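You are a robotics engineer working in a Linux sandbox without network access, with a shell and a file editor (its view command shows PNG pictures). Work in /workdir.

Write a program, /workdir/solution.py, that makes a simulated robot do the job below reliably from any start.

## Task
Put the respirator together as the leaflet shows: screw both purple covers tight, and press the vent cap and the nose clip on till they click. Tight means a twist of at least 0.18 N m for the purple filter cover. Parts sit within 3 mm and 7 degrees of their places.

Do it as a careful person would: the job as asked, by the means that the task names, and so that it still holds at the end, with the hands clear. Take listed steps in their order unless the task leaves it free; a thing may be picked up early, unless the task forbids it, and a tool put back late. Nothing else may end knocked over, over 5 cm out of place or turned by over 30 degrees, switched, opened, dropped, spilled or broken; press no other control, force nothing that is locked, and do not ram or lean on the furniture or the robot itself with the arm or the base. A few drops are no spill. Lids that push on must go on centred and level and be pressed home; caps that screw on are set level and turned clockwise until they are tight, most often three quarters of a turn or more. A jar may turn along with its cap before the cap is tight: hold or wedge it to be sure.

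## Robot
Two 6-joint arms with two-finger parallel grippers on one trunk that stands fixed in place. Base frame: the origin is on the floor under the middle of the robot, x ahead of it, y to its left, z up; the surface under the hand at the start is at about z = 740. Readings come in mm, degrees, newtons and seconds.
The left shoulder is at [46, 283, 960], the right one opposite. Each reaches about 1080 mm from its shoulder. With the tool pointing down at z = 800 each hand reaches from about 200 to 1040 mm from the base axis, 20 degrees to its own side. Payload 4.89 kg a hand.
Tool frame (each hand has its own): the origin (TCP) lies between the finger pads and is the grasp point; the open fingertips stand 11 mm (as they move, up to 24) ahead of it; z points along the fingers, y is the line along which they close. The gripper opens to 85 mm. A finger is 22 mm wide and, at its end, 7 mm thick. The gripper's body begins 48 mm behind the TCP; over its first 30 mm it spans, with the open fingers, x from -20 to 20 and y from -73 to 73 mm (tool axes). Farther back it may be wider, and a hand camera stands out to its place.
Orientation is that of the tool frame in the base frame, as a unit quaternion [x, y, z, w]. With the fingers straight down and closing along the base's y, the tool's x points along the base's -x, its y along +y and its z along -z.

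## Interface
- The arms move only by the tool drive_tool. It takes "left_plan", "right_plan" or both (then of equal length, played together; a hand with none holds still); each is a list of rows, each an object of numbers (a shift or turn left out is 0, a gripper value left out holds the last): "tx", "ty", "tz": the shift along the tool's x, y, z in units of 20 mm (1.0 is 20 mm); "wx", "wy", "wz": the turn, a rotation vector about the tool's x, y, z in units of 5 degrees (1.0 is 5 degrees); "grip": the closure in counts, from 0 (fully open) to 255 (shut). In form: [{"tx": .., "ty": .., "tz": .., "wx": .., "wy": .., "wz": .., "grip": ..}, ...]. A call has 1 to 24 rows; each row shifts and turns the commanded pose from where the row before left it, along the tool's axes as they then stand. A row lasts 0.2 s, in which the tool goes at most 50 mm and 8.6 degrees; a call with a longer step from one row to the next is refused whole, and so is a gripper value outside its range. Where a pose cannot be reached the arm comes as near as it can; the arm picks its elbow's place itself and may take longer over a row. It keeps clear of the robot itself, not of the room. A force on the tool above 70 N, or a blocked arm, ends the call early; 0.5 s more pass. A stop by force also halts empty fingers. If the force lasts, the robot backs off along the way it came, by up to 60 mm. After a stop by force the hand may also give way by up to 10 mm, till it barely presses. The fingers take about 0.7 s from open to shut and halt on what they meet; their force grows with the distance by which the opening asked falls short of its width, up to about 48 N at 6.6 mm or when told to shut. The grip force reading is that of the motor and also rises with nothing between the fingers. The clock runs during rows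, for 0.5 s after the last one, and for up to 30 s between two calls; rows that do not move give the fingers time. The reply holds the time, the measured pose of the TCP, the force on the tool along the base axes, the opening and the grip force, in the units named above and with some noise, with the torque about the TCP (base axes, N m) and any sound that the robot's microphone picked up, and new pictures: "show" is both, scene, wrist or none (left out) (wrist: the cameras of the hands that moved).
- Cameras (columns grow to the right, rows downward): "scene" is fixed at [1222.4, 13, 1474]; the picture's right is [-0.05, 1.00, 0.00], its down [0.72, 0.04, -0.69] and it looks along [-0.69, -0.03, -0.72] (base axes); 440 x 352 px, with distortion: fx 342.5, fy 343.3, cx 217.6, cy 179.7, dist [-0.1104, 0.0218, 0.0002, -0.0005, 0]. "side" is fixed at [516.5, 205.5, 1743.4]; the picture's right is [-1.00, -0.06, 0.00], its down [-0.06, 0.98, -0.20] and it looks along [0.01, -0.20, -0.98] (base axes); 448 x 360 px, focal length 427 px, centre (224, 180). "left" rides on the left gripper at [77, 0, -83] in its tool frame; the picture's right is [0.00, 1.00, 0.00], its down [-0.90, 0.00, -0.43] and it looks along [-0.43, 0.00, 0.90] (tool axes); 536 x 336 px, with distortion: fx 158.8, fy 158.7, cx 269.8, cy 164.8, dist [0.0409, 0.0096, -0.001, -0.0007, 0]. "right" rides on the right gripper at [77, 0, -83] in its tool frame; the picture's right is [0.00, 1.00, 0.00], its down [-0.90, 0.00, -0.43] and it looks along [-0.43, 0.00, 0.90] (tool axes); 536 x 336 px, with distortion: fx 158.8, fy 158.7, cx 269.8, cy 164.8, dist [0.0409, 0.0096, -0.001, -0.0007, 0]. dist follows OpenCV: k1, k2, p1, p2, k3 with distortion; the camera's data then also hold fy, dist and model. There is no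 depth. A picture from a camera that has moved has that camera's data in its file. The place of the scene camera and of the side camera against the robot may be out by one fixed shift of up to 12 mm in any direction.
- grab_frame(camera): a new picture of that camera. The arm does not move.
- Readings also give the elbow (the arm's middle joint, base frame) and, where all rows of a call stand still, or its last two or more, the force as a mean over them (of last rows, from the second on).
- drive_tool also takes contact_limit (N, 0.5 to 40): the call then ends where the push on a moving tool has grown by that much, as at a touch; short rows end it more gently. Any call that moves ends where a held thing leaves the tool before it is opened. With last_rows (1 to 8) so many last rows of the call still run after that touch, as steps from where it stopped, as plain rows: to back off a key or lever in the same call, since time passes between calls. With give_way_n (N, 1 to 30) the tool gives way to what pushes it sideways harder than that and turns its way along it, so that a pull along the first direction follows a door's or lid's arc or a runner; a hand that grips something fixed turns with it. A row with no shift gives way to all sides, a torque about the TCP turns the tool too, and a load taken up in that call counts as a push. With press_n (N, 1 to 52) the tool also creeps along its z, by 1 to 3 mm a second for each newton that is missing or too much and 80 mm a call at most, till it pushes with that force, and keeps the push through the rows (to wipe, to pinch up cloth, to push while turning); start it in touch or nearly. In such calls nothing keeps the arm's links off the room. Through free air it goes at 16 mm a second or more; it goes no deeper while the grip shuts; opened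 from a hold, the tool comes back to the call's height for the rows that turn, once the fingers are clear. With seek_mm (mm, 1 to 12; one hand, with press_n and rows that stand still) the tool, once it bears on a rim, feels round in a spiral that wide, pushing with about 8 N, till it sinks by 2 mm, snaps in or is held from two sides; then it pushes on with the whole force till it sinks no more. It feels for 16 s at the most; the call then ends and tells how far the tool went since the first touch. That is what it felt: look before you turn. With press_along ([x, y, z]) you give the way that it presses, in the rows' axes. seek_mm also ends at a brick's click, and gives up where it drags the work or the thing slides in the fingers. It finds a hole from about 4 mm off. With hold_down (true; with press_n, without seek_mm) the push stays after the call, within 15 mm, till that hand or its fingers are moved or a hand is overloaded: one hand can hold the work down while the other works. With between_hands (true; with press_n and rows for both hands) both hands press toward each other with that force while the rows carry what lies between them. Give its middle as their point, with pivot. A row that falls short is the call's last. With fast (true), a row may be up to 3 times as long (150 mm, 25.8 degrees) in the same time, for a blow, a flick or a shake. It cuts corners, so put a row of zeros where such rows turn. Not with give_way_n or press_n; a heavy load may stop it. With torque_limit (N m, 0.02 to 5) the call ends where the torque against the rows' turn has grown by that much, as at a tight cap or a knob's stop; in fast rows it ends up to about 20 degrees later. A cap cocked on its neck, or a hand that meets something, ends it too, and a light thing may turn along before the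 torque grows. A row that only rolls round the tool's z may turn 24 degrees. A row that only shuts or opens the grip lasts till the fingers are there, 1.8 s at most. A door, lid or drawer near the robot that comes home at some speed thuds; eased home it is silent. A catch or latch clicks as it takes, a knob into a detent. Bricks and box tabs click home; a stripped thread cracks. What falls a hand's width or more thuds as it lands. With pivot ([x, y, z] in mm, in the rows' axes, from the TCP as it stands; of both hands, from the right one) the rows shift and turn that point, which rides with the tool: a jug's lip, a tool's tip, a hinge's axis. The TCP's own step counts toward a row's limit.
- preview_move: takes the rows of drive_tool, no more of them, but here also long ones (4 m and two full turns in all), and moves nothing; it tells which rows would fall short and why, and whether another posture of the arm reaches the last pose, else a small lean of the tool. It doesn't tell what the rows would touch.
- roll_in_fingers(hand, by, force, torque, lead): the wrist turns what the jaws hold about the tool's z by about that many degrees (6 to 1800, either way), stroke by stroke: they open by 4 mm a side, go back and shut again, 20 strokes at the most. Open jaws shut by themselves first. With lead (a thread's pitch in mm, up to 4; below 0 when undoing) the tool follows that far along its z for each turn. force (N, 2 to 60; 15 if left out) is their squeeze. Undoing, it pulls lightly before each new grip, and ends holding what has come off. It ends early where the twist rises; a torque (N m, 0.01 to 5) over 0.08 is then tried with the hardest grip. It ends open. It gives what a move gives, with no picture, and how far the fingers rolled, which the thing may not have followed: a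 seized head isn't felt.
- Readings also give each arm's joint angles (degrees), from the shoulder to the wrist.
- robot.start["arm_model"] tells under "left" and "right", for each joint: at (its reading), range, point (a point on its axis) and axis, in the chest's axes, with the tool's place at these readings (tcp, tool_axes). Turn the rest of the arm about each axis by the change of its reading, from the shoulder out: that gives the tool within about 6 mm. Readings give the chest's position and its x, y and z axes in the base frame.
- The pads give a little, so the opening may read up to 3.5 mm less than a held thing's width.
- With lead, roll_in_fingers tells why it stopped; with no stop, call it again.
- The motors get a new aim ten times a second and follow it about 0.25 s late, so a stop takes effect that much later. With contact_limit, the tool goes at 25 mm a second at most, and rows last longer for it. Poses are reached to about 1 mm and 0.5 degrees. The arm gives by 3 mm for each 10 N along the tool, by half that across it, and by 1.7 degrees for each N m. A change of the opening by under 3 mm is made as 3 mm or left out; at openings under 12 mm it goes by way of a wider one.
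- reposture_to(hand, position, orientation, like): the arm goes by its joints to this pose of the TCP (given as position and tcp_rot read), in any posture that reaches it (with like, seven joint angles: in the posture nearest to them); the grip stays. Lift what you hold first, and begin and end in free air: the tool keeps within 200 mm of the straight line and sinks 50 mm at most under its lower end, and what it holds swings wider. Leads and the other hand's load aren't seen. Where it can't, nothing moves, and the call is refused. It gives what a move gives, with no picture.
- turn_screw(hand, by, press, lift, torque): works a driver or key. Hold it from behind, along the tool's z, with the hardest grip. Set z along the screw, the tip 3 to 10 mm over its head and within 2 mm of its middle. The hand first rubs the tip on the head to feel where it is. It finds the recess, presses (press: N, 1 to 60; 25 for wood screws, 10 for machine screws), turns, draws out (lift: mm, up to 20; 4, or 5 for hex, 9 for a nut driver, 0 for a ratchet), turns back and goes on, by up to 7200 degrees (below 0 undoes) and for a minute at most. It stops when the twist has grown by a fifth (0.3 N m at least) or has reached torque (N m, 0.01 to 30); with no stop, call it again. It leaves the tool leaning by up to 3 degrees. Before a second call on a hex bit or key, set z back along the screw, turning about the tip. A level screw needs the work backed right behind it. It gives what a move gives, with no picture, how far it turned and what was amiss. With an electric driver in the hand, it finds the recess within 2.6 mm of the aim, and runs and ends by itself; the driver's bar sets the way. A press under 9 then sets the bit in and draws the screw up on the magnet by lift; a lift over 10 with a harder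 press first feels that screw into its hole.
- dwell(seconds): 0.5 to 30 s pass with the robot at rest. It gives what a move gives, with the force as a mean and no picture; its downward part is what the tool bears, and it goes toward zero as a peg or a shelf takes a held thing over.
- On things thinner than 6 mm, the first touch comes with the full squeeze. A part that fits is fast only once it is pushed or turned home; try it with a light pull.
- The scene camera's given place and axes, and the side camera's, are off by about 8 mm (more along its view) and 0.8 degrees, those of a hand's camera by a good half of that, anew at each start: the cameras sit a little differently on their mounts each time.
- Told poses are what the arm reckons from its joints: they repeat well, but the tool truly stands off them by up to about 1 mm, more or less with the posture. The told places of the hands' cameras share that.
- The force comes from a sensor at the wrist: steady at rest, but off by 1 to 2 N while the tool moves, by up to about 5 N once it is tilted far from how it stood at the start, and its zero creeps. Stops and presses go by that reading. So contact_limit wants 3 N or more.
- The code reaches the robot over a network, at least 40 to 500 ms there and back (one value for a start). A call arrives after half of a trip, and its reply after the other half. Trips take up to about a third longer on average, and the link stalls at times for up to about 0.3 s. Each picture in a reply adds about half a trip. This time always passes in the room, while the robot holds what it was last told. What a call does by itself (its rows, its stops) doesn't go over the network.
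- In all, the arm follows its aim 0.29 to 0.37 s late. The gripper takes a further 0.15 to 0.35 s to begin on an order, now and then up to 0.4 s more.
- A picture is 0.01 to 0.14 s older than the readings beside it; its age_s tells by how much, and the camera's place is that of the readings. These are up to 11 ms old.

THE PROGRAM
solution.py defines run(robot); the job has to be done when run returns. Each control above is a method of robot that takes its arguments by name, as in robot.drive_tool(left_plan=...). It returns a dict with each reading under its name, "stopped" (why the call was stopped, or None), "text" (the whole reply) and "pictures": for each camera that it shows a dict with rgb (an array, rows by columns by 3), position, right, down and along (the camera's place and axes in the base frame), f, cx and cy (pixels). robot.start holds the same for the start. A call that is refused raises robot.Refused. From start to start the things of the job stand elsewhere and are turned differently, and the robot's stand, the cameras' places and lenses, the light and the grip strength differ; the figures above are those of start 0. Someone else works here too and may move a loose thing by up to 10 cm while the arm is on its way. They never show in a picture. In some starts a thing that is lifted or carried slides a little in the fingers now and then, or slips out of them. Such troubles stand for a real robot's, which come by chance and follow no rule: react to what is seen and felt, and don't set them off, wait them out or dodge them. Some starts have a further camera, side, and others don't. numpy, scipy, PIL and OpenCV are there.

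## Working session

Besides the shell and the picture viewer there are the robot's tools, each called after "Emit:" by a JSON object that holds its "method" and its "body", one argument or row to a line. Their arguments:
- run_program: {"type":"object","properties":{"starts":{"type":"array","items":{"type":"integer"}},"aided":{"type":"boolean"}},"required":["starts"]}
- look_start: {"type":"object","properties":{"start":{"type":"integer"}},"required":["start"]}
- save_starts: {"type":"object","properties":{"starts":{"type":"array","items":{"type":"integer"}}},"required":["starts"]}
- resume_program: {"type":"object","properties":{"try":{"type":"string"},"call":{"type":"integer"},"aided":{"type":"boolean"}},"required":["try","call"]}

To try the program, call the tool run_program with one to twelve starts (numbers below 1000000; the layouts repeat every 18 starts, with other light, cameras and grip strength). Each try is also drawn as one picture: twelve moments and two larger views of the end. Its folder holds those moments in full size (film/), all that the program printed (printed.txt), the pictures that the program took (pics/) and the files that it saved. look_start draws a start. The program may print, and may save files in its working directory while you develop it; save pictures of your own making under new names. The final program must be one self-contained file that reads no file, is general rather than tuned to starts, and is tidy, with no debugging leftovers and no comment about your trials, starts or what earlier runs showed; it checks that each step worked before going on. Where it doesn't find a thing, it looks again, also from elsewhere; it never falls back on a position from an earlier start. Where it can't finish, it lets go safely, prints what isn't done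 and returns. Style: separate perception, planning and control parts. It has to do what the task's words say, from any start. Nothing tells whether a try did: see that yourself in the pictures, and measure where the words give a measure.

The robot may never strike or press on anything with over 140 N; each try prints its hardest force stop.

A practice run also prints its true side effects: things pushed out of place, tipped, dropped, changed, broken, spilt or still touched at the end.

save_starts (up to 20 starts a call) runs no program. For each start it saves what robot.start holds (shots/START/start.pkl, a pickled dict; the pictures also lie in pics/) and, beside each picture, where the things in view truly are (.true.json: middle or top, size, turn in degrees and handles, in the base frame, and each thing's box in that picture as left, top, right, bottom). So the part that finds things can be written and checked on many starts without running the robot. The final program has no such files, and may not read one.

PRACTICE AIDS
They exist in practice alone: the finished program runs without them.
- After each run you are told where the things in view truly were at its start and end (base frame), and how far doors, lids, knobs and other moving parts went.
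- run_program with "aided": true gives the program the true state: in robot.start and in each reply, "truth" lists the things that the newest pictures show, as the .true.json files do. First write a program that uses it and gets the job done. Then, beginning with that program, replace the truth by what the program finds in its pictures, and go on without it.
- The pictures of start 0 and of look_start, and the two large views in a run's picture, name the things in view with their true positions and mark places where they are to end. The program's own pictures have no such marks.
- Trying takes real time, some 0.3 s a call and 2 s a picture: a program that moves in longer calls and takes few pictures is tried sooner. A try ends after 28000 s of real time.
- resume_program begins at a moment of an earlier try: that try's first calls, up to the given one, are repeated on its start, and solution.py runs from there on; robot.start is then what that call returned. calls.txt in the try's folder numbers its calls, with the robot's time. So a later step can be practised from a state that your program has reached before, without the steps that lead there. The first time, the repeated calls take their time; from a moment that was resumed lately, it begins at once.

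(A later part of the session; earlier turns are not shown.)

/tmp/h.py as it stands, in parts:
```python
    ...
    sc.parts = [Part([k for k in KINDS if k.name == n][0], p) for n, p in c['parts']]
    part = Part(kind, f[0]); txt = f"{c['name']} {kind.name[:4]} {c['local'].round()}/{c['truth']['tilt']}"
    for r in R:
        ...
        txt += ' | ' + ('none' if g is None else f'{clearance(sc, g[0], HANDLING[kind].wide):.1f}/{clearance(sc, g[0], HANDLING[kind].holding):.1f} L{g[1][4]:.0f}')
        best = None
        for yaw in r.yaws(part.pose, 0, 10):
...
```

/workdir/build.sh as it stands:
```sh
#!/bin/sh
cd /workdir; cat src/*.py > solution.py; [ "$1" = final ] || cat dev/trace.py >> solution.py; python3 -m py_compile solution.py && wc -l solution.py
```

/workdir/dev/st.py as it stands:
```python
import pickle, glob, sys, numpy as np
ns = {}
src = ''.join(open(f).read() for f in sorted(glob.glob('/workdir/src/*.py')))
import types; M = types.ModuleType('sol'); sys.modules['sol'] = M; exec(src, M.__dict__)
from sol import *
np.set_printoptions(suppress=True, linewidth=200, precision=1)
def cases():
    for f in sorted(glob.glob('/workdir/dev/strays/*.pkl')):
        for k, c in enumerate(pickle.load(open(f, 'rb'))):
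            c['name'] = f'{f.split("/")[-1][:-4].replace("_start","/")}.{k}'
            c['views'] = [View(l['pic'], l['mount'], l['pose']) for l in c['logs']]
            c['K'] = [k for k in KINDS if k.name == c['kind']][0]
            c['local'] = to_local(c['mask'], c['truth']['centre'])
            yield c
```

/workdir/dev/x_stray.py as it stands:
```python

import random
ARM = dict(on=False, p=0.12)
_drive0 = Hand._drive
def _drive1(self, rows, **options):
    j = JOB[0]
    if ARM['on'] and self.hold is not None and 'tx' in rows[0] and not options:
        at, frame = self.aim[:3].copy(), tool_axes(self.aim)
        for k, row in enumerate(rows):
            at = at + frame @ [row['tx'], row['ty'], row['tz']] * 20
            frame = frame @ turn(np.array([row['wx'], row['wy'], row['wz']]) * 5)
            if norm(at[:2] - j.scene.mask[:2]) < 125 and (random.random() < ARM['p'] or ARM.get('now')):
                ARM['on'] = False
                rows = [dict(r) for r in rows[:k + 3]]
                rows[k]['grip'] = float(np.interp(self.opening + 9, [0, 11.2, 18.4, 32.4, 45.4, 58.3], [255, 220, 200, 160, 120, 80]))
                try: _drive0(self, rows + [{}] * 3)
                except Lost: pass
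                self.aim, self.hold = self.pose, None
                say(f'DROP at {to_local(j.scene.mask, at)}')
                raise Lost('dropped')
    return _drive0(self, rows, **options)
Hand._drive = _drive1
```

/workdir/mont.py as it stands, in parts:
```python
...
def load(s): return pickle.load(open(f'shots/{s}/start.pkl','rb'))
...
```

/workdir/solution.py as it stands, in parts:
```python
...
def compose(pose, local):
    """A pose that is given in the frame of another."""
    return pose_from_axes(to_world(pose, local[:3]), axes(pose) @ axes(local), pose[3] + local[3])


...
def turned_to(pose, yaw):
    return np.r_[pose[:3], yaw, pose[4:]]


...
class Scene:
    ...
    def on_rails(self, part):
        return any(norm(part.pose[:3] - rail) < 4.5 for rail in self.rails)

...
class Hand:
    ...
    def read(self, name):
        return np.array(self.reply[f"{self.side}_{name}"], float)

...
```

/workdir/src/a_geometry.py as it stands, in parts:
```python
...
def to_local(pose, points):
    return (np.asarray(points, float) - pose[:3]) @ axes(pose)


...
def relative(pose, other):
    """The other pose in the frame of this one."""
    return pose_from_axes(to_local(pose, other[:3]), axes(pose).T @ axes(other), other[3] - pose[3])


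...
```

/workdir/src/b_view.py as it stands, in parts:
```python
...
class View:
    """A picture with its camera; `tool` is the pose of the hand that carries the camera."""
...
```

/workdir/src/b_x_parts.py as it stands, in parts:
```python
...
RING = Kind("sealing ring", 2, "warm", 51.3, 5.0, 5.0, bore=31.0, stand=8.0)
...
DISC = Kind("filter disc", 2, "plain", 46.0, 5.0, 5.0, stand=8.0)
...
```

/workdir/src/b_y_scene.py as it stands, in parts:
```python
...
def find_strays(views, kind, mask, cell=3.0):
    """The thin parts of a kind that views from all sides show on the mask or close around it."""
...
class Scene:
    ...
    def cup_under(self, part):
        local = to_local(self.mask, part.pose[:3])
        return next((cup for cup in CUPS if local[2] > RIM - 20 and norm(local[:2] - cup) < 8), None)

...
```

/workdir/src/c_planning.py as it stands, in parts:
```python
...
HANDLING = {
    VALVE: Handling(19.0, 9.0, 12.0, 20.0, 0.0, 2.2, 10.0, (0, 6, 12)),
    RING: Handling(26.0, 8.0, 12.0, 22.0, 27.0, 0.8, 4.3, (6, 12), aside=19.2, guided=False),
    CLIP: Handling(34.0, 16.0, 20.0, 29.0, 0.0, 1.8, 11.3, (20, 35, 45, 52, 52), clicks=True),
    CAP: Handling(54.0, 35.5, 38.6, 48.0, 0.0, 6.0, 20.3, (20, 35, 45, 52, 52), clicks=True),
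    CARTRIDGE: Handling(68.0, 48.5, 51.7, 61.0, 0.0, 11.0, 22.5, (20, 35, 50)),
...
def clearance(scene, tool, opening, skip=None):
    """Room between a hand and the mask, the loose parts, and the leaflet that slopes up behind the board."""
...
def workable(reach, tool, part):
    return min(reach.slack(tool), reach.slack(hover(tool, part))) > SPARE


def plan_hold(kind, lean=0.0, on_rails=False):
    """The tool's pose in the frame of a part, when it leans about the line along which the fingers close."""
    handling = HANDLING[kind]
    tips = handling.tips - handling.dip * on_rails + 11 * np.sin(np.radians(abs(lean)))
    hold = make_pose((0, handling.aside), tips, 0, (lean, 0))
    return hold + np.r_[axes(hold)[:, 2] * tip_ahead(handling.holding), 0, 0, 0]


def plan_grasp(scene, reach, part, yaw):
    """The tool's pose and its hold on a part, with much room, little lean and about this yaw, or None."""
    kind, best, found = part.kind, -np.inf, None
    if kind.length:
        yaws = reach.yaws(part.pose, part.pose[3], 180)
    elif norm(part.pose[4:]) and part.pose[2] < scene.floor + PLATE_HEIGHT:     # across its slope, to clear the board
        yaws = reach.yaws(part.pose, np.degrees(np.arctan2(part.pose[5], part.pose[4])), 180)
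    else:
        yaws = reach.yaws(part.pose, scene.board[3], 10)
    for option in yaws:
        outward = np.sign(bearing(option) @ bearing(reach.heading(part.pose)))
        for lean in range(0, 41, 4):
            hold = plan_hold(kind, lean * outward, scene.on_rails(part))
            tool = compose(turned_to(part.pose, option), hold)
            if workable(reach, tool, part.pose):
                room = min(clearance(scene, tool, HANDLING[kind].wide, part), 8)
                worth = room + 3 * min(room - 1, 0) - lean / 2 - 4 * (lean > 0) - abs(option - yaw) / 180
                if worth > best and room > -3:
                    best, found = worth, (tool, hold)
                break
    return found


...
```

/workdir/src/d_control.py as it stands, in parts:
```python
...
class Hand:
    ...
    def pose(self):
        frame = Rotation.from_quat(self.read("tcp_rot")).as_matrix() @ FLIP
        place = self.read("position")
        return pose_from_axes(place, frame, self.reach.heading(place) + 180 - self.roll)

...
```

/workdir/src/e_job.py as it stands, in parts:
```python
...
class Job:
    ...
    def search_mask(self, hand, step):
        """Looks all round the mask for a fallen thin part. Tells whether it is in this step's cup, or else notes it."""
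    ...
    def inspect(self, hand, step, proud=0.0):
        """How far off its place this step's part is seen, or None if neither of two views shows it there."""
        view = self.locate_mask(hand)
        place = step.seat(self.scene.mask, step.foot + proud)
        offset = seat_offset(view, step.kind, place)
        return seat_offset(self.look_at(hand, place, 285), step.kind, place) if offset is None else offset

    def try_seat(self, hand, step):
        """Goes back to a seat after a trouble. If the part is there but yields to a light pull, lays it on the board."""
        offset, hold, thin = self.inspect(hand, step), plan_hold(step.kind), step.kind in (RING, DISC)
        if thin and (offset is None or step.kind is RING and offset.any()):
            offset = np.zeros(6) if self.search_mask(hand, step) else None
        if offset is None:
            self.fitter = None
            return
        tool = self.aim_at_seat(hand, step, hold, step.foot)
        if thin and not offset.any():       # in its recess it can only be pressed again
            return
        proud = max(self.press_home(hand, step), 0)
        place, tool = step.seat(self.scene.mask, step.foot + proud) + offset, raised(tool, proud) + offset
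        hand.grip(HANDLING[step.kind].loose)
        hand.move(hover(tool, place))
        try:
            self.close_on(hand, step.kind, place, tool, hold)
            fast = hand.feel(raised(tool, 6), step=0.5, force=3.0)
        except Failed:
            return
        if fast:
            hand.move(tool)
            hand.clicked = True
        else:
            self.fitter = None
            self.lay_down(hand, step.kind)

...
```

```bash
cd /workdir; grep -n -B6 -A3 "70 N" runs/042_start2003/trace.txt runs/042_start3016/trace.txt | cut -c1-200; echo; grep -n "inspect\|proud\|^o[fs]" runs/042_start3007/trace.txt | sed -n 7,14p | cut -c1-150; grep -n -B2 -A2 "did not close" runs/042_start3007/trace.txt runs/042_start2003/trace.txt | cut -c1-210 | head -30
```

```text
runs/042_start2003/trace.txt-79-  !aim_at_seat: Lost the part left the fingers
runs/042_start2003/trace.txt-80-inspect None
runs/042_start2003/trace.txt-81-   tried seat, fast False
runs/042_start2003/trace.txt-82-[136] t=1092 pick filter cartridge right at [ 678.8 -122.4  831.   234.9   -0.    -0. ] hold [ 0.   0.  31.6  0.   0.   0. ] w=52.0 g=18.6
runs/042_start2003/trace.txt-83-   aim [776.9 -69.2 853.1 235.2  -0.   -0. ]
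runs/042_start2003/trace.txt-84-      feel True [0.1 0.3 3.6] F [-0.2 -0.2  0.5]
runs/042_start2003/trace.txt:85:     * 1117.2 [] the force on the tool passed its limit at 70 N (the reading at [777.1, -68.7, 869.6]
runs/042_start2003/trace.txt-86-   proud 0.9 clicked False
runs/042_start2003/trace.txt-87-inspect [0. 0.]
runs/042_start2003/trace.txt-88-[141] t=1151 pick filter disc left at [815.  210.  824.8 175.1   0.    0.1] hold [ 0.1  0.  18.   0.   0.   0. ] w=45.5 g=16.5
--
runs/042_start3016/trace.txt-21-DROP at [ 61.7  -0.9 146.4]
runs/042_start3016/trace.txt-22-of:50,-8,82/7
runs/042_start3016/trace.txt-23-  !attempt: Lost dropped
runs/042_start3016/trace.txt-24-inspect [0. 0.]
runs/042_start3016/trace.txt-25-   aim [683.6 -89.6 842.  180.   -0.   -0. ]
runs/042_start3016/trace.txt-26-   tried seat, fast True
runs/042_start3016/trace.txt:27:     * 395.7 [] the force on the tool passed its limit at 70 N (the readings at [683.9, -71.0, 855.3]
runs/042_start3016/trace.txt-28-   proud 7.2 clicked False
runs/042_start3016/trace.txt-29-inspect [-4.2  2.7]
runs/042_start3016/trace.txt-30-  !attempt: Failed the sealing ring lies off its place

28:of:58,-6,82/0
30:inspect [0. 0.]
33:   proud 12.2 clicked False
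34:inspect [-9.5 -8.8]
36:inspect [0. 0.]
39:   proud 12.1 clicked False
40:inspect [-9.5 -8.8]
42:inspect [0. 0.]
runs/042_start3007/trace.txt-17-   proud 1.2 clicked False
runs/042_start3007/trace.txt-18-inspect [0. 0.]
runs/042_start3007/trace.txt:19:  !pick: Failed the fingers did not close on the valve disc
runs/042_start3007/trace.txt-20-[48] t=388 pick valve disc right at [ 395.7 -186.3  825.3  245.1   -0.1   -0.1] hold [ 0.3  0.  26.5  0.   0.   0. ] w=12.5 g=18.0
runs/042_start3007/trace.txt-21-   aim [735.6 -18.4 841.5 245.1  -0.   -0. ]
--
runs/042_start2003/trace.txt-13-   proud 1.1 clicked False
runs/042_start2003/trace.txt-14-inspect [0. 0.]
runs/042_start2003/trace.txt:15:  !pick: Failed the fingers did not close on the valve disc
runs/042_start2003/trace.txt-16-[44] t=348 pick valve disc left at [835.8 259.6 825.6 284.8   0.1   0.1] hold [ 0.4  0.  26.5  0.   0.   0. ] w=12.0 g=20.8
runs/042_start2003/trace.txt-17-   aim [785.5  -0.  841.5 280.1  -0.   -0. ]
--
runs/042_start2003/trace.txt-38-   proud 0.3 clicked False
runs/042_start2003/trace.txt-39-inspect [0. 0.]
runs/042_start2003/trace.txt:40:  !pick: Failed the fingers did not close on the sealing ring
runs/042_start2003/trace.txt-41-[83] t=676 pick sealing ring left at [718.5 193.3 832.3  45.4  -0.2   0.2] hold [ 0.1 19.2 24.9  0.   0.   0. ] w=12.5 g=19.8
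runs/042_start2003/trace.txt-42-   aim [762.9 -53.3 853.9  40.1  -0.   -0. ]
```

```bash
cd /workdir; cat > /tmp/k.py <<'E'
import sys, time; sys.path.insert(0,'/workdir/dev')
from st import *
from multiprocessing import Pool
J = []
for f in sorted(glob.glob('/workdir/runs/042_start*/data.pkl')):
    L = pickle.load(open(f, 'rb'))['log']; seen = set()
    for i, l in enumerate(L):
        if l['tag'] == 'search_mask' and L[i - 1]['tag'] != 'search_mask' and l['step'] in (4, 8) and l['step'] not in seen:
            seen.add(l['step']); n = 0
            while i + n < len(L) and L[i + n]['tag'] == 'search_mask': n += 1
            J.append((f[18:-9], l['step'], L[i - 1:i + n]))
def one(k):
    name, step, logs = J[k]; kind = RING if step == 4 else DISC
    views = [View(l['pic'], l['mount'], l['pose']) for l in logs]; mask = logs[-1]['mask']
    out = {tuple((to_local(mask, p.pose[:3]) / 6).round() * 6): round(p.score, 2) for p in find_strays(views, kind, mask)}
    return f'{name} {kind.name} views {len(views)} ' + ' '.join(f'{np.array(k)}:{v}' for k, v in out.items())
with Pool(2) as p: print('\n'.join(p.map(one, range(len(J)))))
E
OMP_NUM_THREADS=1 OPENBLAS_NUM_THREADS=1 python3 /tmp/k.py
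```

```text
start2003 sealing ring views 5 [-24.  -0.  78.]:0.9 [48.  0. 66.]:0.84
start2003 filter disc views 5 [48. -0. 96.]:0.67
start3005 sealing ring views 5 [48.  0. 66.]:0.89 [  54. -114.    0.]:0.84
start3006 sealing ring views 5 [42.  0. 72.]:0.74
start3009 sealing ring views 5 [48.  0. 66.]:0.88 [-48.   6.  78.]:0.91
start3012 sealing ring views 5 [-42.   0.  78.]:0.86 [48. -0. 72.]:0.76
start3014 sealing ring views 5 [48.  0. 66.]:0.88 [-48.   6.  78.]:0.93
start3016 sealing ring views 5 [48. -0. 66.]:0.83
start3016 filter disc views 5 [48. -0. 96.]:0.77 [-30.  60.  36.]:0.78
```

```bash
cd /workdir; python3 - <<'E'
def sub(p, old, new):
    s=open(p).read(); assert s.count(old)==1, (p, old); open(p,'w').write(s.replace(old,new))
p='src/e_job.py'
sub(p, '''        offset, hold, thin = self.inspect(hand, step), plan_hold(step.kind), step.kind in (RING, DISC)
        if thin and (offset is None or step.kind is RING and offset.any()):
            offset = np.zeros(6) if self.search_mask(hand, step) else None
''','''        hold, thin = plan_hold(step.kind), step.kind in (RING, DISC)
        offset = None if step.kind is RING else self.inspect(hand, step)    # one view can't tell a ring's height
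        if thin and offset is None and self.search_mask(hand, step):
            offset = np.zeros(6)
''')
sub('src/c_planning.py', '''        for lean in range(0, 41, 4):
            hold = plan_hold(kind, lean * outward, scene.on_rails(part))
            tool = compose(turned_to(part.pose, option), hold)
            if workable(reach, tool, part.pose):
                room = min(clearance(scene, tool, HANDLING[kind].wide, part), 8)
                worth = room + 3 * min(room - 1, 0) - lean / 2 - 4 * (lean > 0) - abs(option - yaw) / 180
                if worth > best and room > -3:
                    best, found = worth, (tool, hold)
                break
''','''        for lean in range(-40 if part.astray else 0, 41, 4):
            hold = plan_hold(kind, lean * outward, scene.on_rails(part))
            tool = compose(turned_to(part.pose, option), hold)
            if workable(reach, tool, part.pose):
                room = min(clearance(scene, tool, HANDLING[kind].wide, part), 8)
                worth = room + 3 * min(room - 1, 0) - abs(lean) / 2 - 4 * (lean != 0) - abs(option - yaw) / 180
                if worth > best and room > -3:
                    best, found = worth, (tool, hold)
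                if not part.astray:         # on the open board the tool leans only as far as the reach asks
                    break
''')
E
sed -i 's/part = Part(kind, f\[0\]);/part = Part(kind, f[0], astray=True);/; s/^        best = None/        continue/' /tmp/h.py; time python3 /tmp/h.py
./build.sh; cat dev/x_stray.py dev/x_recover.py >> solution.py; python3 -m py_compile solution.py
```

```text
041/2003.0 seal [41.  4. 81.]/25 | -0.8/1.5 L0 | -0.8/1.5 L0
041/2003.1 seal [ -6. -43.  76.]/27 | 0.8/2.7 L0 | 1.7/0.9 L12
041/2003.2 filt [ 50. -86.  17.]/45 | none | 7.7/5.4 L-8
041/2003.3 filt [ 49. -96.  13.]/31 | 9.7/9.3 L36 | 10.0/7.9 L0
041/2003.4 filt [-98.  37.   2.]/180 | 0.0/-1.1 L12 | none
041/3007.0 seal [-102.  -54.    2.]/180 | 12.3/13.1 L0 | 12.3/13.1 L0
041/3007.1 seal [-100.  -53.    2.]/180 | 12.5/12.8 L0 | 12.5/12.8 L0
041/3007.2 filt [100.  40.   2.]/180 | 6.2/6.8 L0 | 2.4/2.7 L4
041/3007.3 filt [-38.   4.  99.]/5 | 3.7/-1.6 L0 | 3.7/-1.6 L0
041/3007.4 filt [100.  40.   2.]/180 | 6.3/7.0 L0 | 2.5/2.8 L4
041/3009.0 seal [33.  6. 82.]/0 | 1.7/1.3 L0 | 1.7/1.3 L0
041/3009.1 seal [47. -1. 77.]/14 | -0.6/-1.1 L-16 | -0.6/-1.1 L-16
041/3009.2 seal [-110.  143.    8.]/36 | none | none
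041/3009.3 filt [-50. 129.  -1.]/15 | none | none
041/3009.4 filt [-52.  -3.  99.]/5 | 3.8/-0.3 L0 | 3.8/-0.3 L0
041/3012.0 seal [ 40. -10.  82.]/0 | 2.0/1.6 L0 | 2.0/1.6 L0
041/3012.1 seal [ 55. -12.  82.]/0 | 2.1/1.7 L0 | 2.1/1.7 L0
041/3012.3 seal [  3. -49.  71.]/12 | -1.2/-1.2 L0 | -1.4/-1.6 L0
041/3012.4 filt [108.  21.   2.]/0 | 11.3/13.1 L0 | 11.3/13.1 L0
041/3012.5 filt [47. -8. 99.]/3 | 3.7/-1.3 L0 | 3.7/-1.3 L0
041/3012.6 filt [59. 40. 29.]/161 | 8.9/5.4 L-16 | 8.4/4.3 L0
041/3012.7 filt [-51.  -7. 101.]/4 | 4.2/1.3 L0 | 4.2/1.3 L0
041/3014.0 seal [43.  2. 79.]/19 | 1.2/1.0 L20 | 1.2/1.0 L20
041/3014.1 seal [-45.   2.  78.]/18 | -1.0/1.4 L0 | -1.0/1.4 L0
041/3014.2 filt [98. -0.  2.]/0 | 12.0/7.4 L0 | 12.0/7.4 L0
041/3014.3 filt [-47.   1.  99.]/0 | 3.8/-0.2 L0 | 3.8/-0.2 L0
041/3016.0 seal [-10. -10.  78.]/24 | 1.1/0.2 L0 | 1.1/0.2 L0
041/3016.1 seal [47. 15. 82.]/0 | 1.4/1.0 L0 | 1.4/1.0 L0
041/3016.2 seal [36.  3. 82.]/0 | 1.9/1.5 L0 | 1.9/1.5 L0
041/3016.3 seal [46.  3. 80.]/21 | 0.8/1.8 L16 | 0.8/1.8 L16
041/3016.4 seal [-94.  10.  14.]/152 | 4.0/2.9 L28 | 9.9/10.2 L0
041/3016.5 filt [ 45.   3. 101.]/3 | 4.2/1.2 L0 | 4.2/1.2 L0
1498 solution.py
real	0m54.780s
user	0m54.579s
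sys	0m0.302s
```

```bash
cd /workdir; sed -i 's/norm(local\[:2\] - cup) < 8), None)/norm(local[:2] - cup) < 7), None)/' src/b_y_scene.py; grep -n "cup) < " src/b_y_scene.py; ./build.sh; cat dev/x_stray.py dev/x_recover.py >> solution.py; python3 -m py_compile solution.py
```

```text
95:        return next((cup for cup in CUPS if local[2] > RIM - 20 and norm(local[:2] - cup) < 7), None)
1498 solution.py
```

Emit:
{"method": "run_program", "body": {
  "starts": [3007,3006,3008,3010,3011,3013,3015,2004],
  "aided": true
}}

```text
start 3007: the program ran to its end; ended at 763 s after 422 calls; force stops 0; side effects: none; picture: runs/043_start3007/film.png
truly, at the start (base frame, mm): respirator mask middle [783.0, -42.0, 789.0], turned -115.0 degrees; blue valve disc middle [895.0, 31.0, 754.0], turned -107.0 degrees; blue valve disc middle [454.0, -58.0, 751.0], turned 72.0 degrees; blue valve disc middle [438.0, -153.0, 754.0], turned -154.0 degrees; orange sealing ring middle [755.0, 136.0, 759.0], turned -135.0 degrees; grey filter cartridge middle [639.0, -165.0, 762.0], turned -119.0 degrees; white filter disc middle [851.0, 175.0, 759.0], turned -135.0 degrees; orange sealing ring middle [543.0, -76.0, 759.0], turned -135.0 degrees; grey filter cartridge middle [710.0, -229.0, 762.0], turned 120.0 degrees; white filter disc middle [504.0, -172.0, 759.0], turned -135.0 degrees; purple filter cover middle [890.0, 259.0, 769.0], turned 175.0 degrees; purple filter cover middle [550.0, -320.0, 769.0], turned 10.0 degrees; silver vent cap middle [1018.0, 54.0, 759.0], turned -17.0 degrees; yellow nose clip middle [651.0, 47.0, 755.0], turned -62.0 degrees; leaflet middle [906.0, -268.0, 873.0], turned -134.0 degrees; teal project board middle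 [716.0, -37.0, 748.0], turned -135.0 degrees
truly, at the end (base frame, mm): respirator mask middle [782.0, -42.0, 789.0], turned -116.0 degrees; blue valve disc middle [762.0, -84.0, 822.0], turned -102.0 degrees; blue valve disc middle [802.0, -1.0, 822.0], turned 80.0 degrees; blue valve disc middle [736.0, -20.0, 824.0], turned -151.0 degrees; orange sealing ring middle [866.0, -1.0, 771.0], turned -136.0 degrees; grey filter cartridge middle [639.0, -165.0, 762.0], turned -119.0 degrees; white filter disc middle [851.0, 175.0, 759.0], turned -135.0 degrees; orange sealing ring middle [543.0, -76.0, 759.0], turned -135.0 degrees; grey filter cartridge middle [710.0, -229.0, 762.0], turned 120.0 degrees; white filter disc middle [504.0, -172.0, 759.0], turned -135.0 degrees; purple filter cover middle [890.0, 259.0, 769.0], turned 176.0 degrees; purple filter cover middle [550.0, -320.0, 769.0], turned 10.0 degrees; silver vent cap middle [1018.0, 54.0, 759.0], turned -17.0 degrees; yellow nose clip middle [651.0, 47.0, 755.0], turned -62.0 degrees
Stopped: the fingers met something over the sealing ring. Not done: sealing ring (first cup), sealing ring (second cup), filter cartridge (first cup), filter cartridge (second cup), filter disc (first cup), filter disc (second cup).
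of:-77,57,18/140 S+ !fingers did not close  S+ !fingers did not close  S+ !fingers met something  S+ !fingers met something  S+ !fingers met something  S+ !fingers met something  S+ !fingers met something

start 3006: the program ran to its end; ended at 764 s after 427 calls; force stops 0; side effects: none; picture: runs/043_start3006/film.png
truly, at the start (base frame, mm): respirator mask middle [643.0, -133.0, 789.0], turned 138.0 degrees; blue valve disc middle [897.0, 109.0, 754.0], turned 109.0 degrees; blue valve disc middle [504.0, 35.0, 754.0], turned 28.0 degrees; blue valve disc middle [712.0, -4.0, 754.0], turned -107.0 degrees; orange sealing ring middle [649.0, 100.0, 759.0], turned -135.0 degrees; grey filter cartridge middle [806.0, 201.0, 762.0], turned -36.0 degrees; white filter disc middle [745.0, 139.0, 759.0], turned -135.0 degrees; orange sealing ring middle [437.0, -112.0, 759.0], turned -135.0 degrees; grey filter cartridge middle [340.0, -170.0, 762.0], turned 132.0 degrees; white filter disc middle [398.0, -207.0, 759.0], turned -135.0 degrees; purple filter cover middle [813.0, 6.0, 769.0], turned 67.0 degrees; purple filter cover middle [489.0, -278.0, 769.0], turned -147.0 degrees; silver vent cap middle [773.0, -73.0, 759.0], turned 140.0 degrees; yellow nose clip middle [426.0, -339.0, 755.0], turned 155.0 degrees; leaflet middle [770.0, -317.0, 873.0], turned -133.0 degrees; teal project board middle [610.0, -73.0, 748.0], turned -135.0 degrees
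truly, at the end (base frame, mm): respirator mask middle [643.0, -133.0, 789.0], turned 138.0 degrees; blue valve disc middle [678.0, -94.0, 824.0], turned 112.0 degrees; blue valve disc middle [609.0, -103.0, 822.0], turned 26.0 degrees; blue valve disc middle [677.0, -164.0, 822.0], turned -109.0 degrees; orange sealing ring middle [610.0, -103.0, 819.0], turned -141.0 degrees; grey filter cartridge middle [806.0, 201.0, 762.0], turned -36.0 degrees; white filter disc middle [745.0, 139.0, 759.0], turned -135.0 degrees; orange sealing ring middle [699.0, -241.0, 763.0], turned -42.0 degrees; grey filter cartridge middle [340.0, -170.0, 762.0], turned 132.0 degrees; white filter disc middle [398.0, -207.0, 759.0], turned -135.0 degrees; purple filter cover middle [813.0, 6.0, 769.0], turned 67.0 degrees; purple filter cover middle [489.0, -278.0, 769.0], turned -147.0 degrees; silver vent cap middle [773.0, -73.0, 759.0], turned 140.0 degrees; yellow nose clip middle [426.0, -339.0, 755.0], turned 155.0 degrees
Stopped: the sealing ring can't be reached. Not done: sealing ring (second cup), filter cartridge (first cup), filter cartridge (second cup), filter disc (first cup), filter disc (second cup).
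of:83,-102,2/0 S+ of:16,-114,2/180 S+ os:-39,0,82/24 S+ os:-113,44,14/29 S+ !sealing ring can't be  S+ !sealing ring can't be  S+ !sealing ring can't be  S+ !sealing ring can't be  S+ !sealing ring can't be  S+ !sealing ring can't be

start 3008: the program ran to its end; ended at 602 s after 342 calls; force stops 0; side effects: none; picture: runs/043_start3008/film.png
truly, at the start (base frame, mm): respirator mask middle [716.0, -37.0, 789.0], turned -135.0 degrees; blue valve disc middle [875.0, 40.0, 754.0], turned -134.0 degrees; blue valve disc middle [824.0, 3.0, 754.0], turned -4.0 degrees; blue valve disc middle [558.0, -271.0, 754.0], turned -50.0 degrees; orange sealing ring middle [720.0, 171.0, 759.0], turned -135.0 degrees; grey filter cartridge middle [614.0, 153.0, 762.0], turned 62.0 degrees; white filter disc middle [815.0, 210.0, 759.0], turned -135.0 degrees; orange sealing ring middle [508.0, -41.0, 759.0], turned -135.0 degrees; grey filter cartridge middle [658.0, -166.0, 762.0], turned 152.0 degrees; white filter disc middle [469.0, -136.0, 759.0], turned -135.0 degrees; purple filter cover middle [784.0, 101.0, 769.0], turned 62.0 degrees; purple filter cover middle [419.0, -209.0, 769.0], turned -119.0 degrees; silver vent cap middle [985.0, 148.0, 759.0], turned 62.0 degrees; yellow nose clip middle [491.0, 37.0, 755.0], turned 59.0 degrees; teal project board middle [681.0, -2.0, 748.0], turned -135.0 degrees
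truly, at the end (base frame, mm): respirator mask middle [716.0, -37.0, 789.0], turned -135.0 degrees; blue valve disc middle [749.0, -5.0, 822.0], turned -130.0 degrees; blue valve disc middle [684.0, -70.0, 822.0], turned -8.0 degrees; blue valve disc middle [679.0, 0.0, 824.0], turned -55.0 degrees; orange sealing ring middle [773.0, 25.0, 766.0], turned -150.0 degrees; grey filter cartridge middle [614.0, 153.0, 762.0], turned 62.0 degrees; white filter disc middle [815.0, 210.0, 759.0], turned -135.0 degrees; orange sealing ring middle [683.0, -70.0, 819.0], turned -135.0 degrees; grey filter cartridge middle [658.0, -166.0, 762.0], turned 152.0 degrees; white filter disc middle [469.0, -136.0, 759.0], turned -135.0 degrees; purple filter cover middle [787.0, 104.0, 769.0], turned 67.0 degrees; purple filter cover middle [419.0, -209.0, 769.0], turned -119.0 degrees; silver vent cap middle [985.0, 148.0, 759.0], turned 62.0 degrees; yellow nose clip middle [491.0, 37.0, 755.0], turned 59.0 degrees
Stopped: the sealing ring can't be reached. Not done: sealing ring (second cup), filter cartridge (first cup), filter cartridge (second cup), filter disc (first cup), filter disc (second cup).
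of:-89,-17,15/31 S+ of:-84,-4,17/35 S- !sealing ring can't be  !sealing ring can't be  !sealing ring can't be  !sealing ring can't be  !sealing ring can't be  !sealing ring can't be  !sealing ring can't be  !sealing ring can't be  !sealing ring can't be

start 3010: the program ran to its end; ended at 818 s after 404 calls; force stops 0; side effects: none; picture: runs/043_start3010/film.png
truly, at the start (base frame, mm): respirator mask middle [681.0, -73.0, 789.0], turned -135.0 degrees; blue valve disc middle [595.0, 59.0, 754.0], turned 44.0 degrees; blue valve disc middle [821.0, -22.0, 754.0], turned 53.0 degrees; blue valve disc middle [433.0, -275.0, 754.0], turned -126.0 degrees; orange sealing ring middle [684.0, 136.0, 759.0], turned -135.0 degrees; grey filter cartridge middle [704.0, 227.0, 762.0], turned -108.0 degrees; white filter disc middle [780.0, 175.0, 759.0], turned -135.0 degrees; orange sealing ring middle [472.0, -76.0, 759.0], turned -135.0 degrees; grey filter cartridge middle [354.0, -124.0, 762.0], turned -121.0 degrees; white filter disc middle [433.0, -172.0, 759.0], turned -135.0 degrees; purple filter cover middle [551.0, -21.0, 769.0], turned 130.0 degrees; purple filter cover middle [554.0, -162.0, 769.0], turned -17.0 degrees; silver vent cap middle [928.0, 63.0, 759.0], turned -166.0 degrees; yellow nose clip middle [557.0, -322.0, 755.0], turned -52.0 degrees; teal project board middle [646.0, -37.0, 748.0], turned -135.0 degrees; leaflet middle [898.0, -209.0, 873.0], turned -138.0 degrees
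truly, at the end (base frame, mm): respirator mask middle [681.0, -73.0, 789.0], turned -135.0 degrees; blue valve disc middle [648.0, -105.0, 822.0], turned 51.0 degrees; blue valve disc middle [713.0, -40.0, 822.0], turned 53.0 degrees; blue valve disc middle [644.0, -36.0, 824.0], turned -124.0 degrees; orange sealing ring middle [649.0, -106.0, 819.0], turned -131.0 degrees; grey filter cartridge middle [704.0, 227.0, 762.0], turned -108.0 degrees; white filter disc middle [780.0, 175.0, 759.0], turned -135.0 degrees; orange sealing ring middle [684.0, -296.0, 765.0], turned 146.0 degrees; grey filter cartridge middle [354.0, -124.0, 762.0], turned -121.0 degrees; white filter disc middle [433.0, -172.0, 759.0], turned -135.0 degrees; purple filter cover middle [551.0, -21.0, 769.0], turned 130.0 degrees; purple filter cover middle [554.0, -162.0, 769.0], turned -17.0 degrees; silver vent cap middle [928.0, 63.0, 759.0], turned -166.0 degrees; yellow nose clip middle [557.0, -322.0, 755.0], turned -52.0 degrees
Stopped: no loose sealing ring is in sight. Not done: sealing ring (second cup), filter cartridge (first cup), filter cartridge (second cup), filter disc (first cup), filter disc (second cup).
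of:56,-14,82/0 S+ of:156,159,16/105 S- !oose sealing ring is i S- !oose sealing ring is i

start 3011: the program ran to its end; ended at 1214 s after 618 calls; force stops 0; side effects: none; picture: runs/043_start3011/film.png
truly, at the start (base frame, mm): respirator mask middle [746.0, -33.0, 789.0], turned 130.0 degrees; blue valve disc middle [617.0, 88.0, 754.0], turned -154.0 degrees; blue valve disc middle [744.0, 276.0, 754.0], turned -118.0 degrees; blue valve disc middle [559.0, -101.0, 754.0], turned 151.0 degrees; orange sealing ring middle [720.0, 171.0, 759.0], turned -135.0 degrees; grey filter cartridge middle [791.0, 100.0, 762.0], turned -135.0 degrees; white filter disc middle [815.0, 210.0, 759.0], turned -135.0 degrees; orange sealing ring middle [508.0, -41.0, 759.0], turned -135.0 degrees; grey filter cartridge middle [617.0, -156.0, 762.0], turned -172.0 degrees; white filter disc middle [469.0, -136.0, 759.0], turned -135.0 degrees; purple filter cover middle [932.0, 105.0, 769.0], turned -31.0 degrees; purple filter cover middle [531.0, -295.0, 769.0], turned 29.0 degrees; silver vent cap middle [667.0, 213.0, 759.0], turned -176.0 degrees; yellow nose clip middle [592.0, -228.0, 755.0], turned 164.0 degrees; teal project board middle [681.0, -2.0, 748.0], turned -135.0 degrees
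truly, at the end (base frame, mm): respirator mask middle [746.0, -33.0, 789.0], turned 130.0 degrees; blue valve disc middle [717.0, 2.0, 822.0], turned -154.0 degrees; blue valve disc middle [786.0, 0.0, 824.0], turned -130.0 degrees; blue valve disc middle [776.0, -68.0, 822.0], turned 151.0 degrees; orange sealing ring middle [716.0, 3.0, 819.0], turned -52.0 degrees; grey filter cartridge middle [776.0, -68.0, 835.0], turned -140.0 degrees; white filter disc middle [776.0, -69.0, 848.0], turned -112.0 degrees; orange sealing ring middle [775.0, -68.0, 819.0], turned -12.0 degrees; grey filter cartridge middle [717.0, 2.0, 835.0], turned -172.0 degrees; white filter disc middle [715.0, 4.0, 850.0], turned -133.0 degrees; purple filter cover middle [932.0, 105.0, 769.0], turned -31.0 degrees; purple filter cover middle [531.0, -295.0, 769.0], turned 29.0 degrees; silver vent cap middle [667.0, 213.0, 759.0], turned -176.0 degrees; yellow nose clip middle [592.0, -228.0, 755.0], turned 164.0 degrees
of:106,-105,19/41 S+ of:51,-4,81/26 S+ os:4,-22,81/16 S+ os:-59,93,15/150 S+ wf:48,-0,101/3 ws:98,-50,2/180 S+ ws:98,-50,2/180 S+ !part left the fingers S+

start 3013: the program ran to its end; ended at 629 s after 422 calls; force stops 0; side effects: none; picture: runs/043_start3013/film.png
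truly, at the start (base frame, mm): respirator mask middle [681.0, -2.0, 789.0], turned -135.0 degrees; blue valve disc middle [900.0, 237.0, 754.0], turned 41.0 degrees; blue valve disc middle [392.0, -28.0, 754.0], turned -59.0 degrees; blue valve disc middle [539.0, 98.0, 754.0], turned 49.0 degrees; orange sealing ring middle [684.0, 206.0, 759.0], turned -135.0 degrees; grey filter cartridge middle [748.0, 156.0, 762.0], turned 162.0 degrees; white filter disc middle [780.0, 245.0, 759.0], turned -135.0 degrees; orange sealing ring middle [472.0, -6.0, 759.0], turned -135.0 degrees; grey filter cartridge middle [472.0, -239.0, 762.0], turned -146.0 degrees; white filter disc middle [433.0, -101.0, 759.0], turned -135.0 degrees; purple filter cover middle [595.0, 128.0, 769.0], turned -142.0 degrees; purple filter cover middle [382.0, -165.0, 769.0], turned 49.0 degrees; silver vent cap middle [710.0, 296.0, 759.0], turned 133.0 degrees; yellow nose clip middle [598.0, -191.0, 755.0], turned -20.0 degrees; teal project board middle [646.0, 33.0, 748.0], turned -135.0 degrees; leaflet middle [853.0, -197.0, 873.0], turned -132.0 degrees
truly, at the end (base frame, mm): respirator mask middle [681.0, -2.0, 789.0], turned -135.0 degrees; blue valve disc middle [713.0, 31.0, 822.0], turned 37.0 degrees; blue valve disc middle [644.0, 35.0, 824.0], turned -54.0 degrees; blue valve disc middle [648.0, -34.0, 822.0], turned 43.0 degrees; orange sealing ring middle [774.0, 0.0, 772.0], turned -19.0 degrees; grey filter cartridge middle [748.0, 156.0, 762.0], turned 162.0 degrees; white filter disc middle [780.0, 245.0, 759.0], turned -135.0 degrees; orange sealing ring middle [472.0, -6.0, 759.0], turned -135.0 degrees; grey filter cartridge middle [472.0, -239.0, 762.0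], turned -146.0 degrees; white filter disc middle [433.0, -101.0, 759.0], turned -135.0 degrees; purple filter cover middle [643.0, 133.0, 769.0], turned -145.0 degrees; purple filter cover middle [382.0, -165.0, 769.0], turned 49.0 degrees; silver vent cap middle [710.0, 296.0, 759.0], turned 133.0 degrees; yellow nose clip middle [598.0, -191.0, 755.0], turned -20.0 degrees
Stopped: the fingers did not close on the sealing ring. Not done: sealing ring (first cup), sealing ring (second cup), filter cartridge (first cup), filter cartridge (second cup), filter disc (first cup), filter disc (second cup).
of:-76,68,18/142 S+ !fingers did not close  S+ !fingers did not close  S+ !fingers did not close  S+ !fingers did not close  S+ !fingers did not close  S+ !fingers did not close  S+ !fingers did not close

start 3015: the program ran to its end; ended at 1158 s after 725 calls; force stops 0; side effects: none; picture: runs/043_start3015/film.png
truly, at the start (base frame, mm): respirator mask middle [752.0, -144.0, 789.0], turned -135.0 degrees; blue valve disc middle [890.0, 165.0, 754.0], turned -112.0 degrees; blue valve disc middle [827.0, 163.0, 754.0], turned 148.0 degrees; blue valve disc middle [723.0, 12.0, 754.0], turned -150.0 degrees; orange sealing ring middle [755.0, 65.0, 759.0], turned -135.0 degrees; grey filter cartridge middle [826.0, -6.0, 762.0], turned -135.0 degrees; white filter disc middle [851.0, 104.0, 759.0], turned -135.0 degrees; orange sealing ring middle [543.0, -147.0, 759.0], turned -135.0 degrees; grey filter cartridge middle [595.0, -213.0, 762.0], turned -92.0 degrees; white filter disc middle [504.0, -243.0, 759.0], turned -135.0 degrees; purple filter cover middle [977.0, 10.0, 769.0], turned -59.0 degrees; purple filter cover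 middle [438.0, -301.0, 769.0], turned 12.0 degrees; silver vent cap middle [658.0, 59.0, 759.0], turned -71.0 degrees; yellow nose clip middle [532.0, -394.0, 755.0], turned 97.0 degrees; teal project board middle [716.0, -108.0, 748.0], turned -135.0 degrees
truly, at the end (base frame, mm): respirator mask middle [752.0, -143.0, 789.0], turned -135.0 degrees; blue valve disc middle [714.0, -107.0, 824.0], turned -116.0 degrees; blue valve disc middle [784.0, -111.0, 822.0], turned 146.0 degrees; blue valve disc middle [719.0, -176.0, 822.0], turned -71.0 degrees; orange sealing ring middle [784.0, -110.0, 819.0], turned -117.0 degrees; grey filter cartridge middle [785.0, -110.0, 835.0], turned -135.0 degrees; white filter disc middle [720.0, -176.0, 848.0], turned -126.0 degrees; orange sealing ring middle [719.0, -177.0, 819.0], turned -128.0 degrees; grey filter cartridge middle [720.0, -175.0, 835.0], turned -91.0 degrees; white filter disc middle [763.0, -332.0, 761.0], turned 125.0 degrees; purple filter cover middle [977.0, 10.0, 769.0], turned -59.0 degrees; purple filter cover middle [438.0, -301.0, 769.0], turned 12.0 degrees; silver vent cap middle [658.0, 59.0, 759.0], turned -71.0 degrees; yellow nose clip middle [532.0, -394.0, 755.0], turned 97.0 degrees
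Stopped: no loose filter disc is in sight. Not done: filter disc (second cup).
of:-25,-31,80/13 S+ of:-17,-40,83/1 S- !oose sealing ring is i S+ os:-4,-36,77/23 S+ os:-56,-1,82/8 !part left the fingers !part left the fingers S+ wf:125,141,12/115 S- wf:50,-1,101/4 125,142,12/115 !oose filter disc is in S- !oose filter disc is in

start 2004: the program ran to its end; ended at 593 s after 408 calls; force stops 0; side effects: none; picture: runs/043_start2004/film.png
truly, at the start (base frame, mm): respirator mask middle [725.0, -64.0, 789.0], turned 50.0 degrees; blue valve disc middle [831.0, 306.0, 754.0], turned -111.0 degrees; blue valve disc middle [542.0, 16.0, 754.0], turned 120.0 degrees; blue valve disc middle [651.0, 109.0, 754.0], turned 66.0 degrees; orange sealing ring middle [720.0, 171.0, 759.0], turned -135.0 degrees; grey filter cartridge middle [901.0, 221.0, 762.0], turned 39.0 degrees; white filter disc middle [815.0, 210.0, 759.0], turned -135.0 degrees; orange sealing ring middle [508.0, -41.0, 759.0], turned -135.0 degrees; grey filter cartridge middle [832.0, 72.0, 762.0], turned 172.0 degrees; white filter disc middle [469.0, -136.0, 759.0], turned -135.0 degrees; purple filter cover middle [972.0, 90.0, 769.0], turned 164.0 degrees; purple filter cover middle [507.0, -264.0, 769.0], turned -153.0 degrees; silver vent cap middle [766.0, 255.0, 759.0], turned 26.0 degrees; yellow nose clip middle [404.0, -184.0, 755.0], turned 130.0 degrees; teal project board middle [681.0, -2.0, 748.0], turned -135.0 degrees; leaflet middle [894.0, -234.0, 873.0], turned -132.0 degrees
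truly, at the end (base frame, mm): respirator mask middle [725.0, -64.0, 789.0], turned 50.0 degrees; blue valve disc middle [696.0, -100.0, 822.0], turned -110.0 degrees; blue valve disc middle [754.0, -30.0, 822.0], turned 118.0 degrees; blue valve disc middle [764.0, -98.0, 824.0], turned 73.0 degrees; orange sealing ring middle [708.0, 34.0, 767.0], turned -117.0 degrees; grey filter cartridge middle [901.0, 221.0, 762.0], turned 39.0 degrees; white filter disc middle [815.0, 210.0, 759.0], turned -135.0 degrees; orange sealing ring middle [508.0, -41.0, 759.0], turned -135.0 degrees; grey filter cartridge middle [832.0, 72.0, 762.0], turned 172.0 degrees; white filter disc middle [469.0, -136.0, 759.0], turned -135.0 degrees; purple filter cover middle [972.0, 90.0, 769.0], turned 164.0 degrees; purple filter cover middle [507.0, -264.0, 769.0], turned -153.0 degrees; silver vent cap middle [766.0, 255.0, 759.0], turned 26.0 degrees; yellow nose clip middle [404.0, -184.0, 755.0], turned 130.0 degrees
Stopped: the fingers met something over the sealing ring. Not done: sealing ring (first cup), sealing ring (second cup), filter cartridge (first cup), filter cartridge (second cup), filter disc (first cup), filter disc (second cup).
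!fingers did not close  of:67,79,17/35 S+ !fingers met something  S+ !fingers met something  S+ !fingers did not close  S+ !fingers met something  S+ !fingers met something  S+ !fingers met something  S+ !fingers met something
```

```bash
cd /workdir; for s in 3007 3013 2004; do grep -n "^search\|^of\|!pick" runs/043_start$s/trace.txt | cut -c1-110 | head -8; done; tail -12 runs/043_start3011/trace.txt | cut -c1-150; cat > /tmp/m.py <<'E'
import sys; sys.path.insert(0,'/workdir/dev')
from st import *
from PIL import Image, ImageDraw
S=Image.new('RGB',(4*400,3*330))
for r,s in enumerate((3007,3013,2004)):
    L=pickle.load(open(f'/workdir/runs/043_start{s}/data.pkl','rb'))['log']
    ix=[i for i,l in enumerate(L) if l['tag']=='approach' and L[i-1]['tag']=='search_mask']
    for k,i in enumerate([ix[0]-5,ix[0],ix[1],ix[-1]]):
        l=L[i]; im=Image.fromarray(l['pic']['rgb']).crop((170,40,370,240+0)).resize((400,400),Image.BICUBIC).crop((0,40,400,370))
        ImageDraw.Draw(im).text((2,2),f"{s} {relative(l['mask'],l['pose']).round()}",fill=(255,255,0)); S.paste(im,(400*k,330*r))
        if k: print(s, relative(l['mask'],l['pose']).round())
S.save('/workdir/view/a.png')
E
python3 /tmp/m.py
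```

```text
30:of:-77,57,18/140
31:search False [ -77.3   56.4   16.5 -244.3   40.    -5.2]
33:  !pick: Failed the fingers did not close on the sealing ring
34:search False [ -72.8   58.7   18.4 -244.4   46.7   -9.9]
36:  !pick: Failed the fingers did not close on the sealing ring
37:search False [ -72.1   57.3   20.  -244.4   51.6   -9. ]
39:  !pick: Failed the fingers met something over the sealing ring
40:search False [ -72.1   57.4   19.8 -244.4   51.3   -9.2]
22:of:-76,68,18/142
23:search False [ -73.6   67.2   15.2 -225.2   34.2  -16.5]
25:  !pick: Failed the fingers did not close on the sealing ring
26:search False [ -66.7   67.1   18.2 -225.2   39.2  -26.5]
28:  !pick: Failed the fingers did not close on the sealing ring
29:search False [ -64.9   68.3   18.9 -225.1   36.2  -30.5]
31:  !pick: Failed the fingers did not close on the sealing ring
32:search False [ -65.3   68.3   18.7 -225.2   35.2  -29. ]
9:  !pick: Failed the fingers did not close on the valve disc
24:of:67,79,17/35
25:search False [ 67.   77.6  15.  -50.1 -20.3 -28.3]
27:  !pick: Failed the fingers met something over the sealing ring
28:search False [ 67.5  77.4  14.6 -50.2 -20.7 -27.9]
30:  !pick: Failed the fingers met something over the sealing ring
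31:search False [ 67.1  77.3  15.2 -50.2 -20.6 -27.5]
33:  !pick: Failed the fingers did not close on the sealing ring
search False [  99.4  -49.7    1.  -130.   -11.3    2.4]
   tried seat, fast False
     * 1109.9 [] the held thing left the tool; the commanded pose is now the  at [717.8, 78.7, 778.2]
  !pick: Lost the part left the fingers
inspect None
search False [  98.3  -49.4   -1.9 -130.1   -0.    -0. ]
   tried seat, fast False
[124] t=1180 pick filter disc left at [719.4  74.1 819.6 115.1  -0.1   0.1] hold [-0.2  0.  23.6  0.   0.   0. ] w=46.0 g=17.9
   aim [775.6 -68.5 872.1 115.   -0.   -0. ]
      feel False [ 0.2 -0.3  0.2] F [0.  0.8 0.7]
   proud 0.0 clicked False
inspect [0. 0.]
3007 [-121.   43.   81. -188.   16.   -2.]
3007 [-136.   53.   65. -226.   36.    3.]
3007 [-141.   52.   60. -234.   42.    6.]
3013 [-119.   68.   82. -206.   16.   -8.]
3013 [-118.   78.   80. -214.   13.   -9.]
3013 [-96. 100.  86. -55.  25.  -1.]
2004 [108. 102.  77. 234. -20. -28.]
2004 [108. 100.  77. 233. -21. -28.]
2004 [105. 105.  75. 237. -22. -34.]
```

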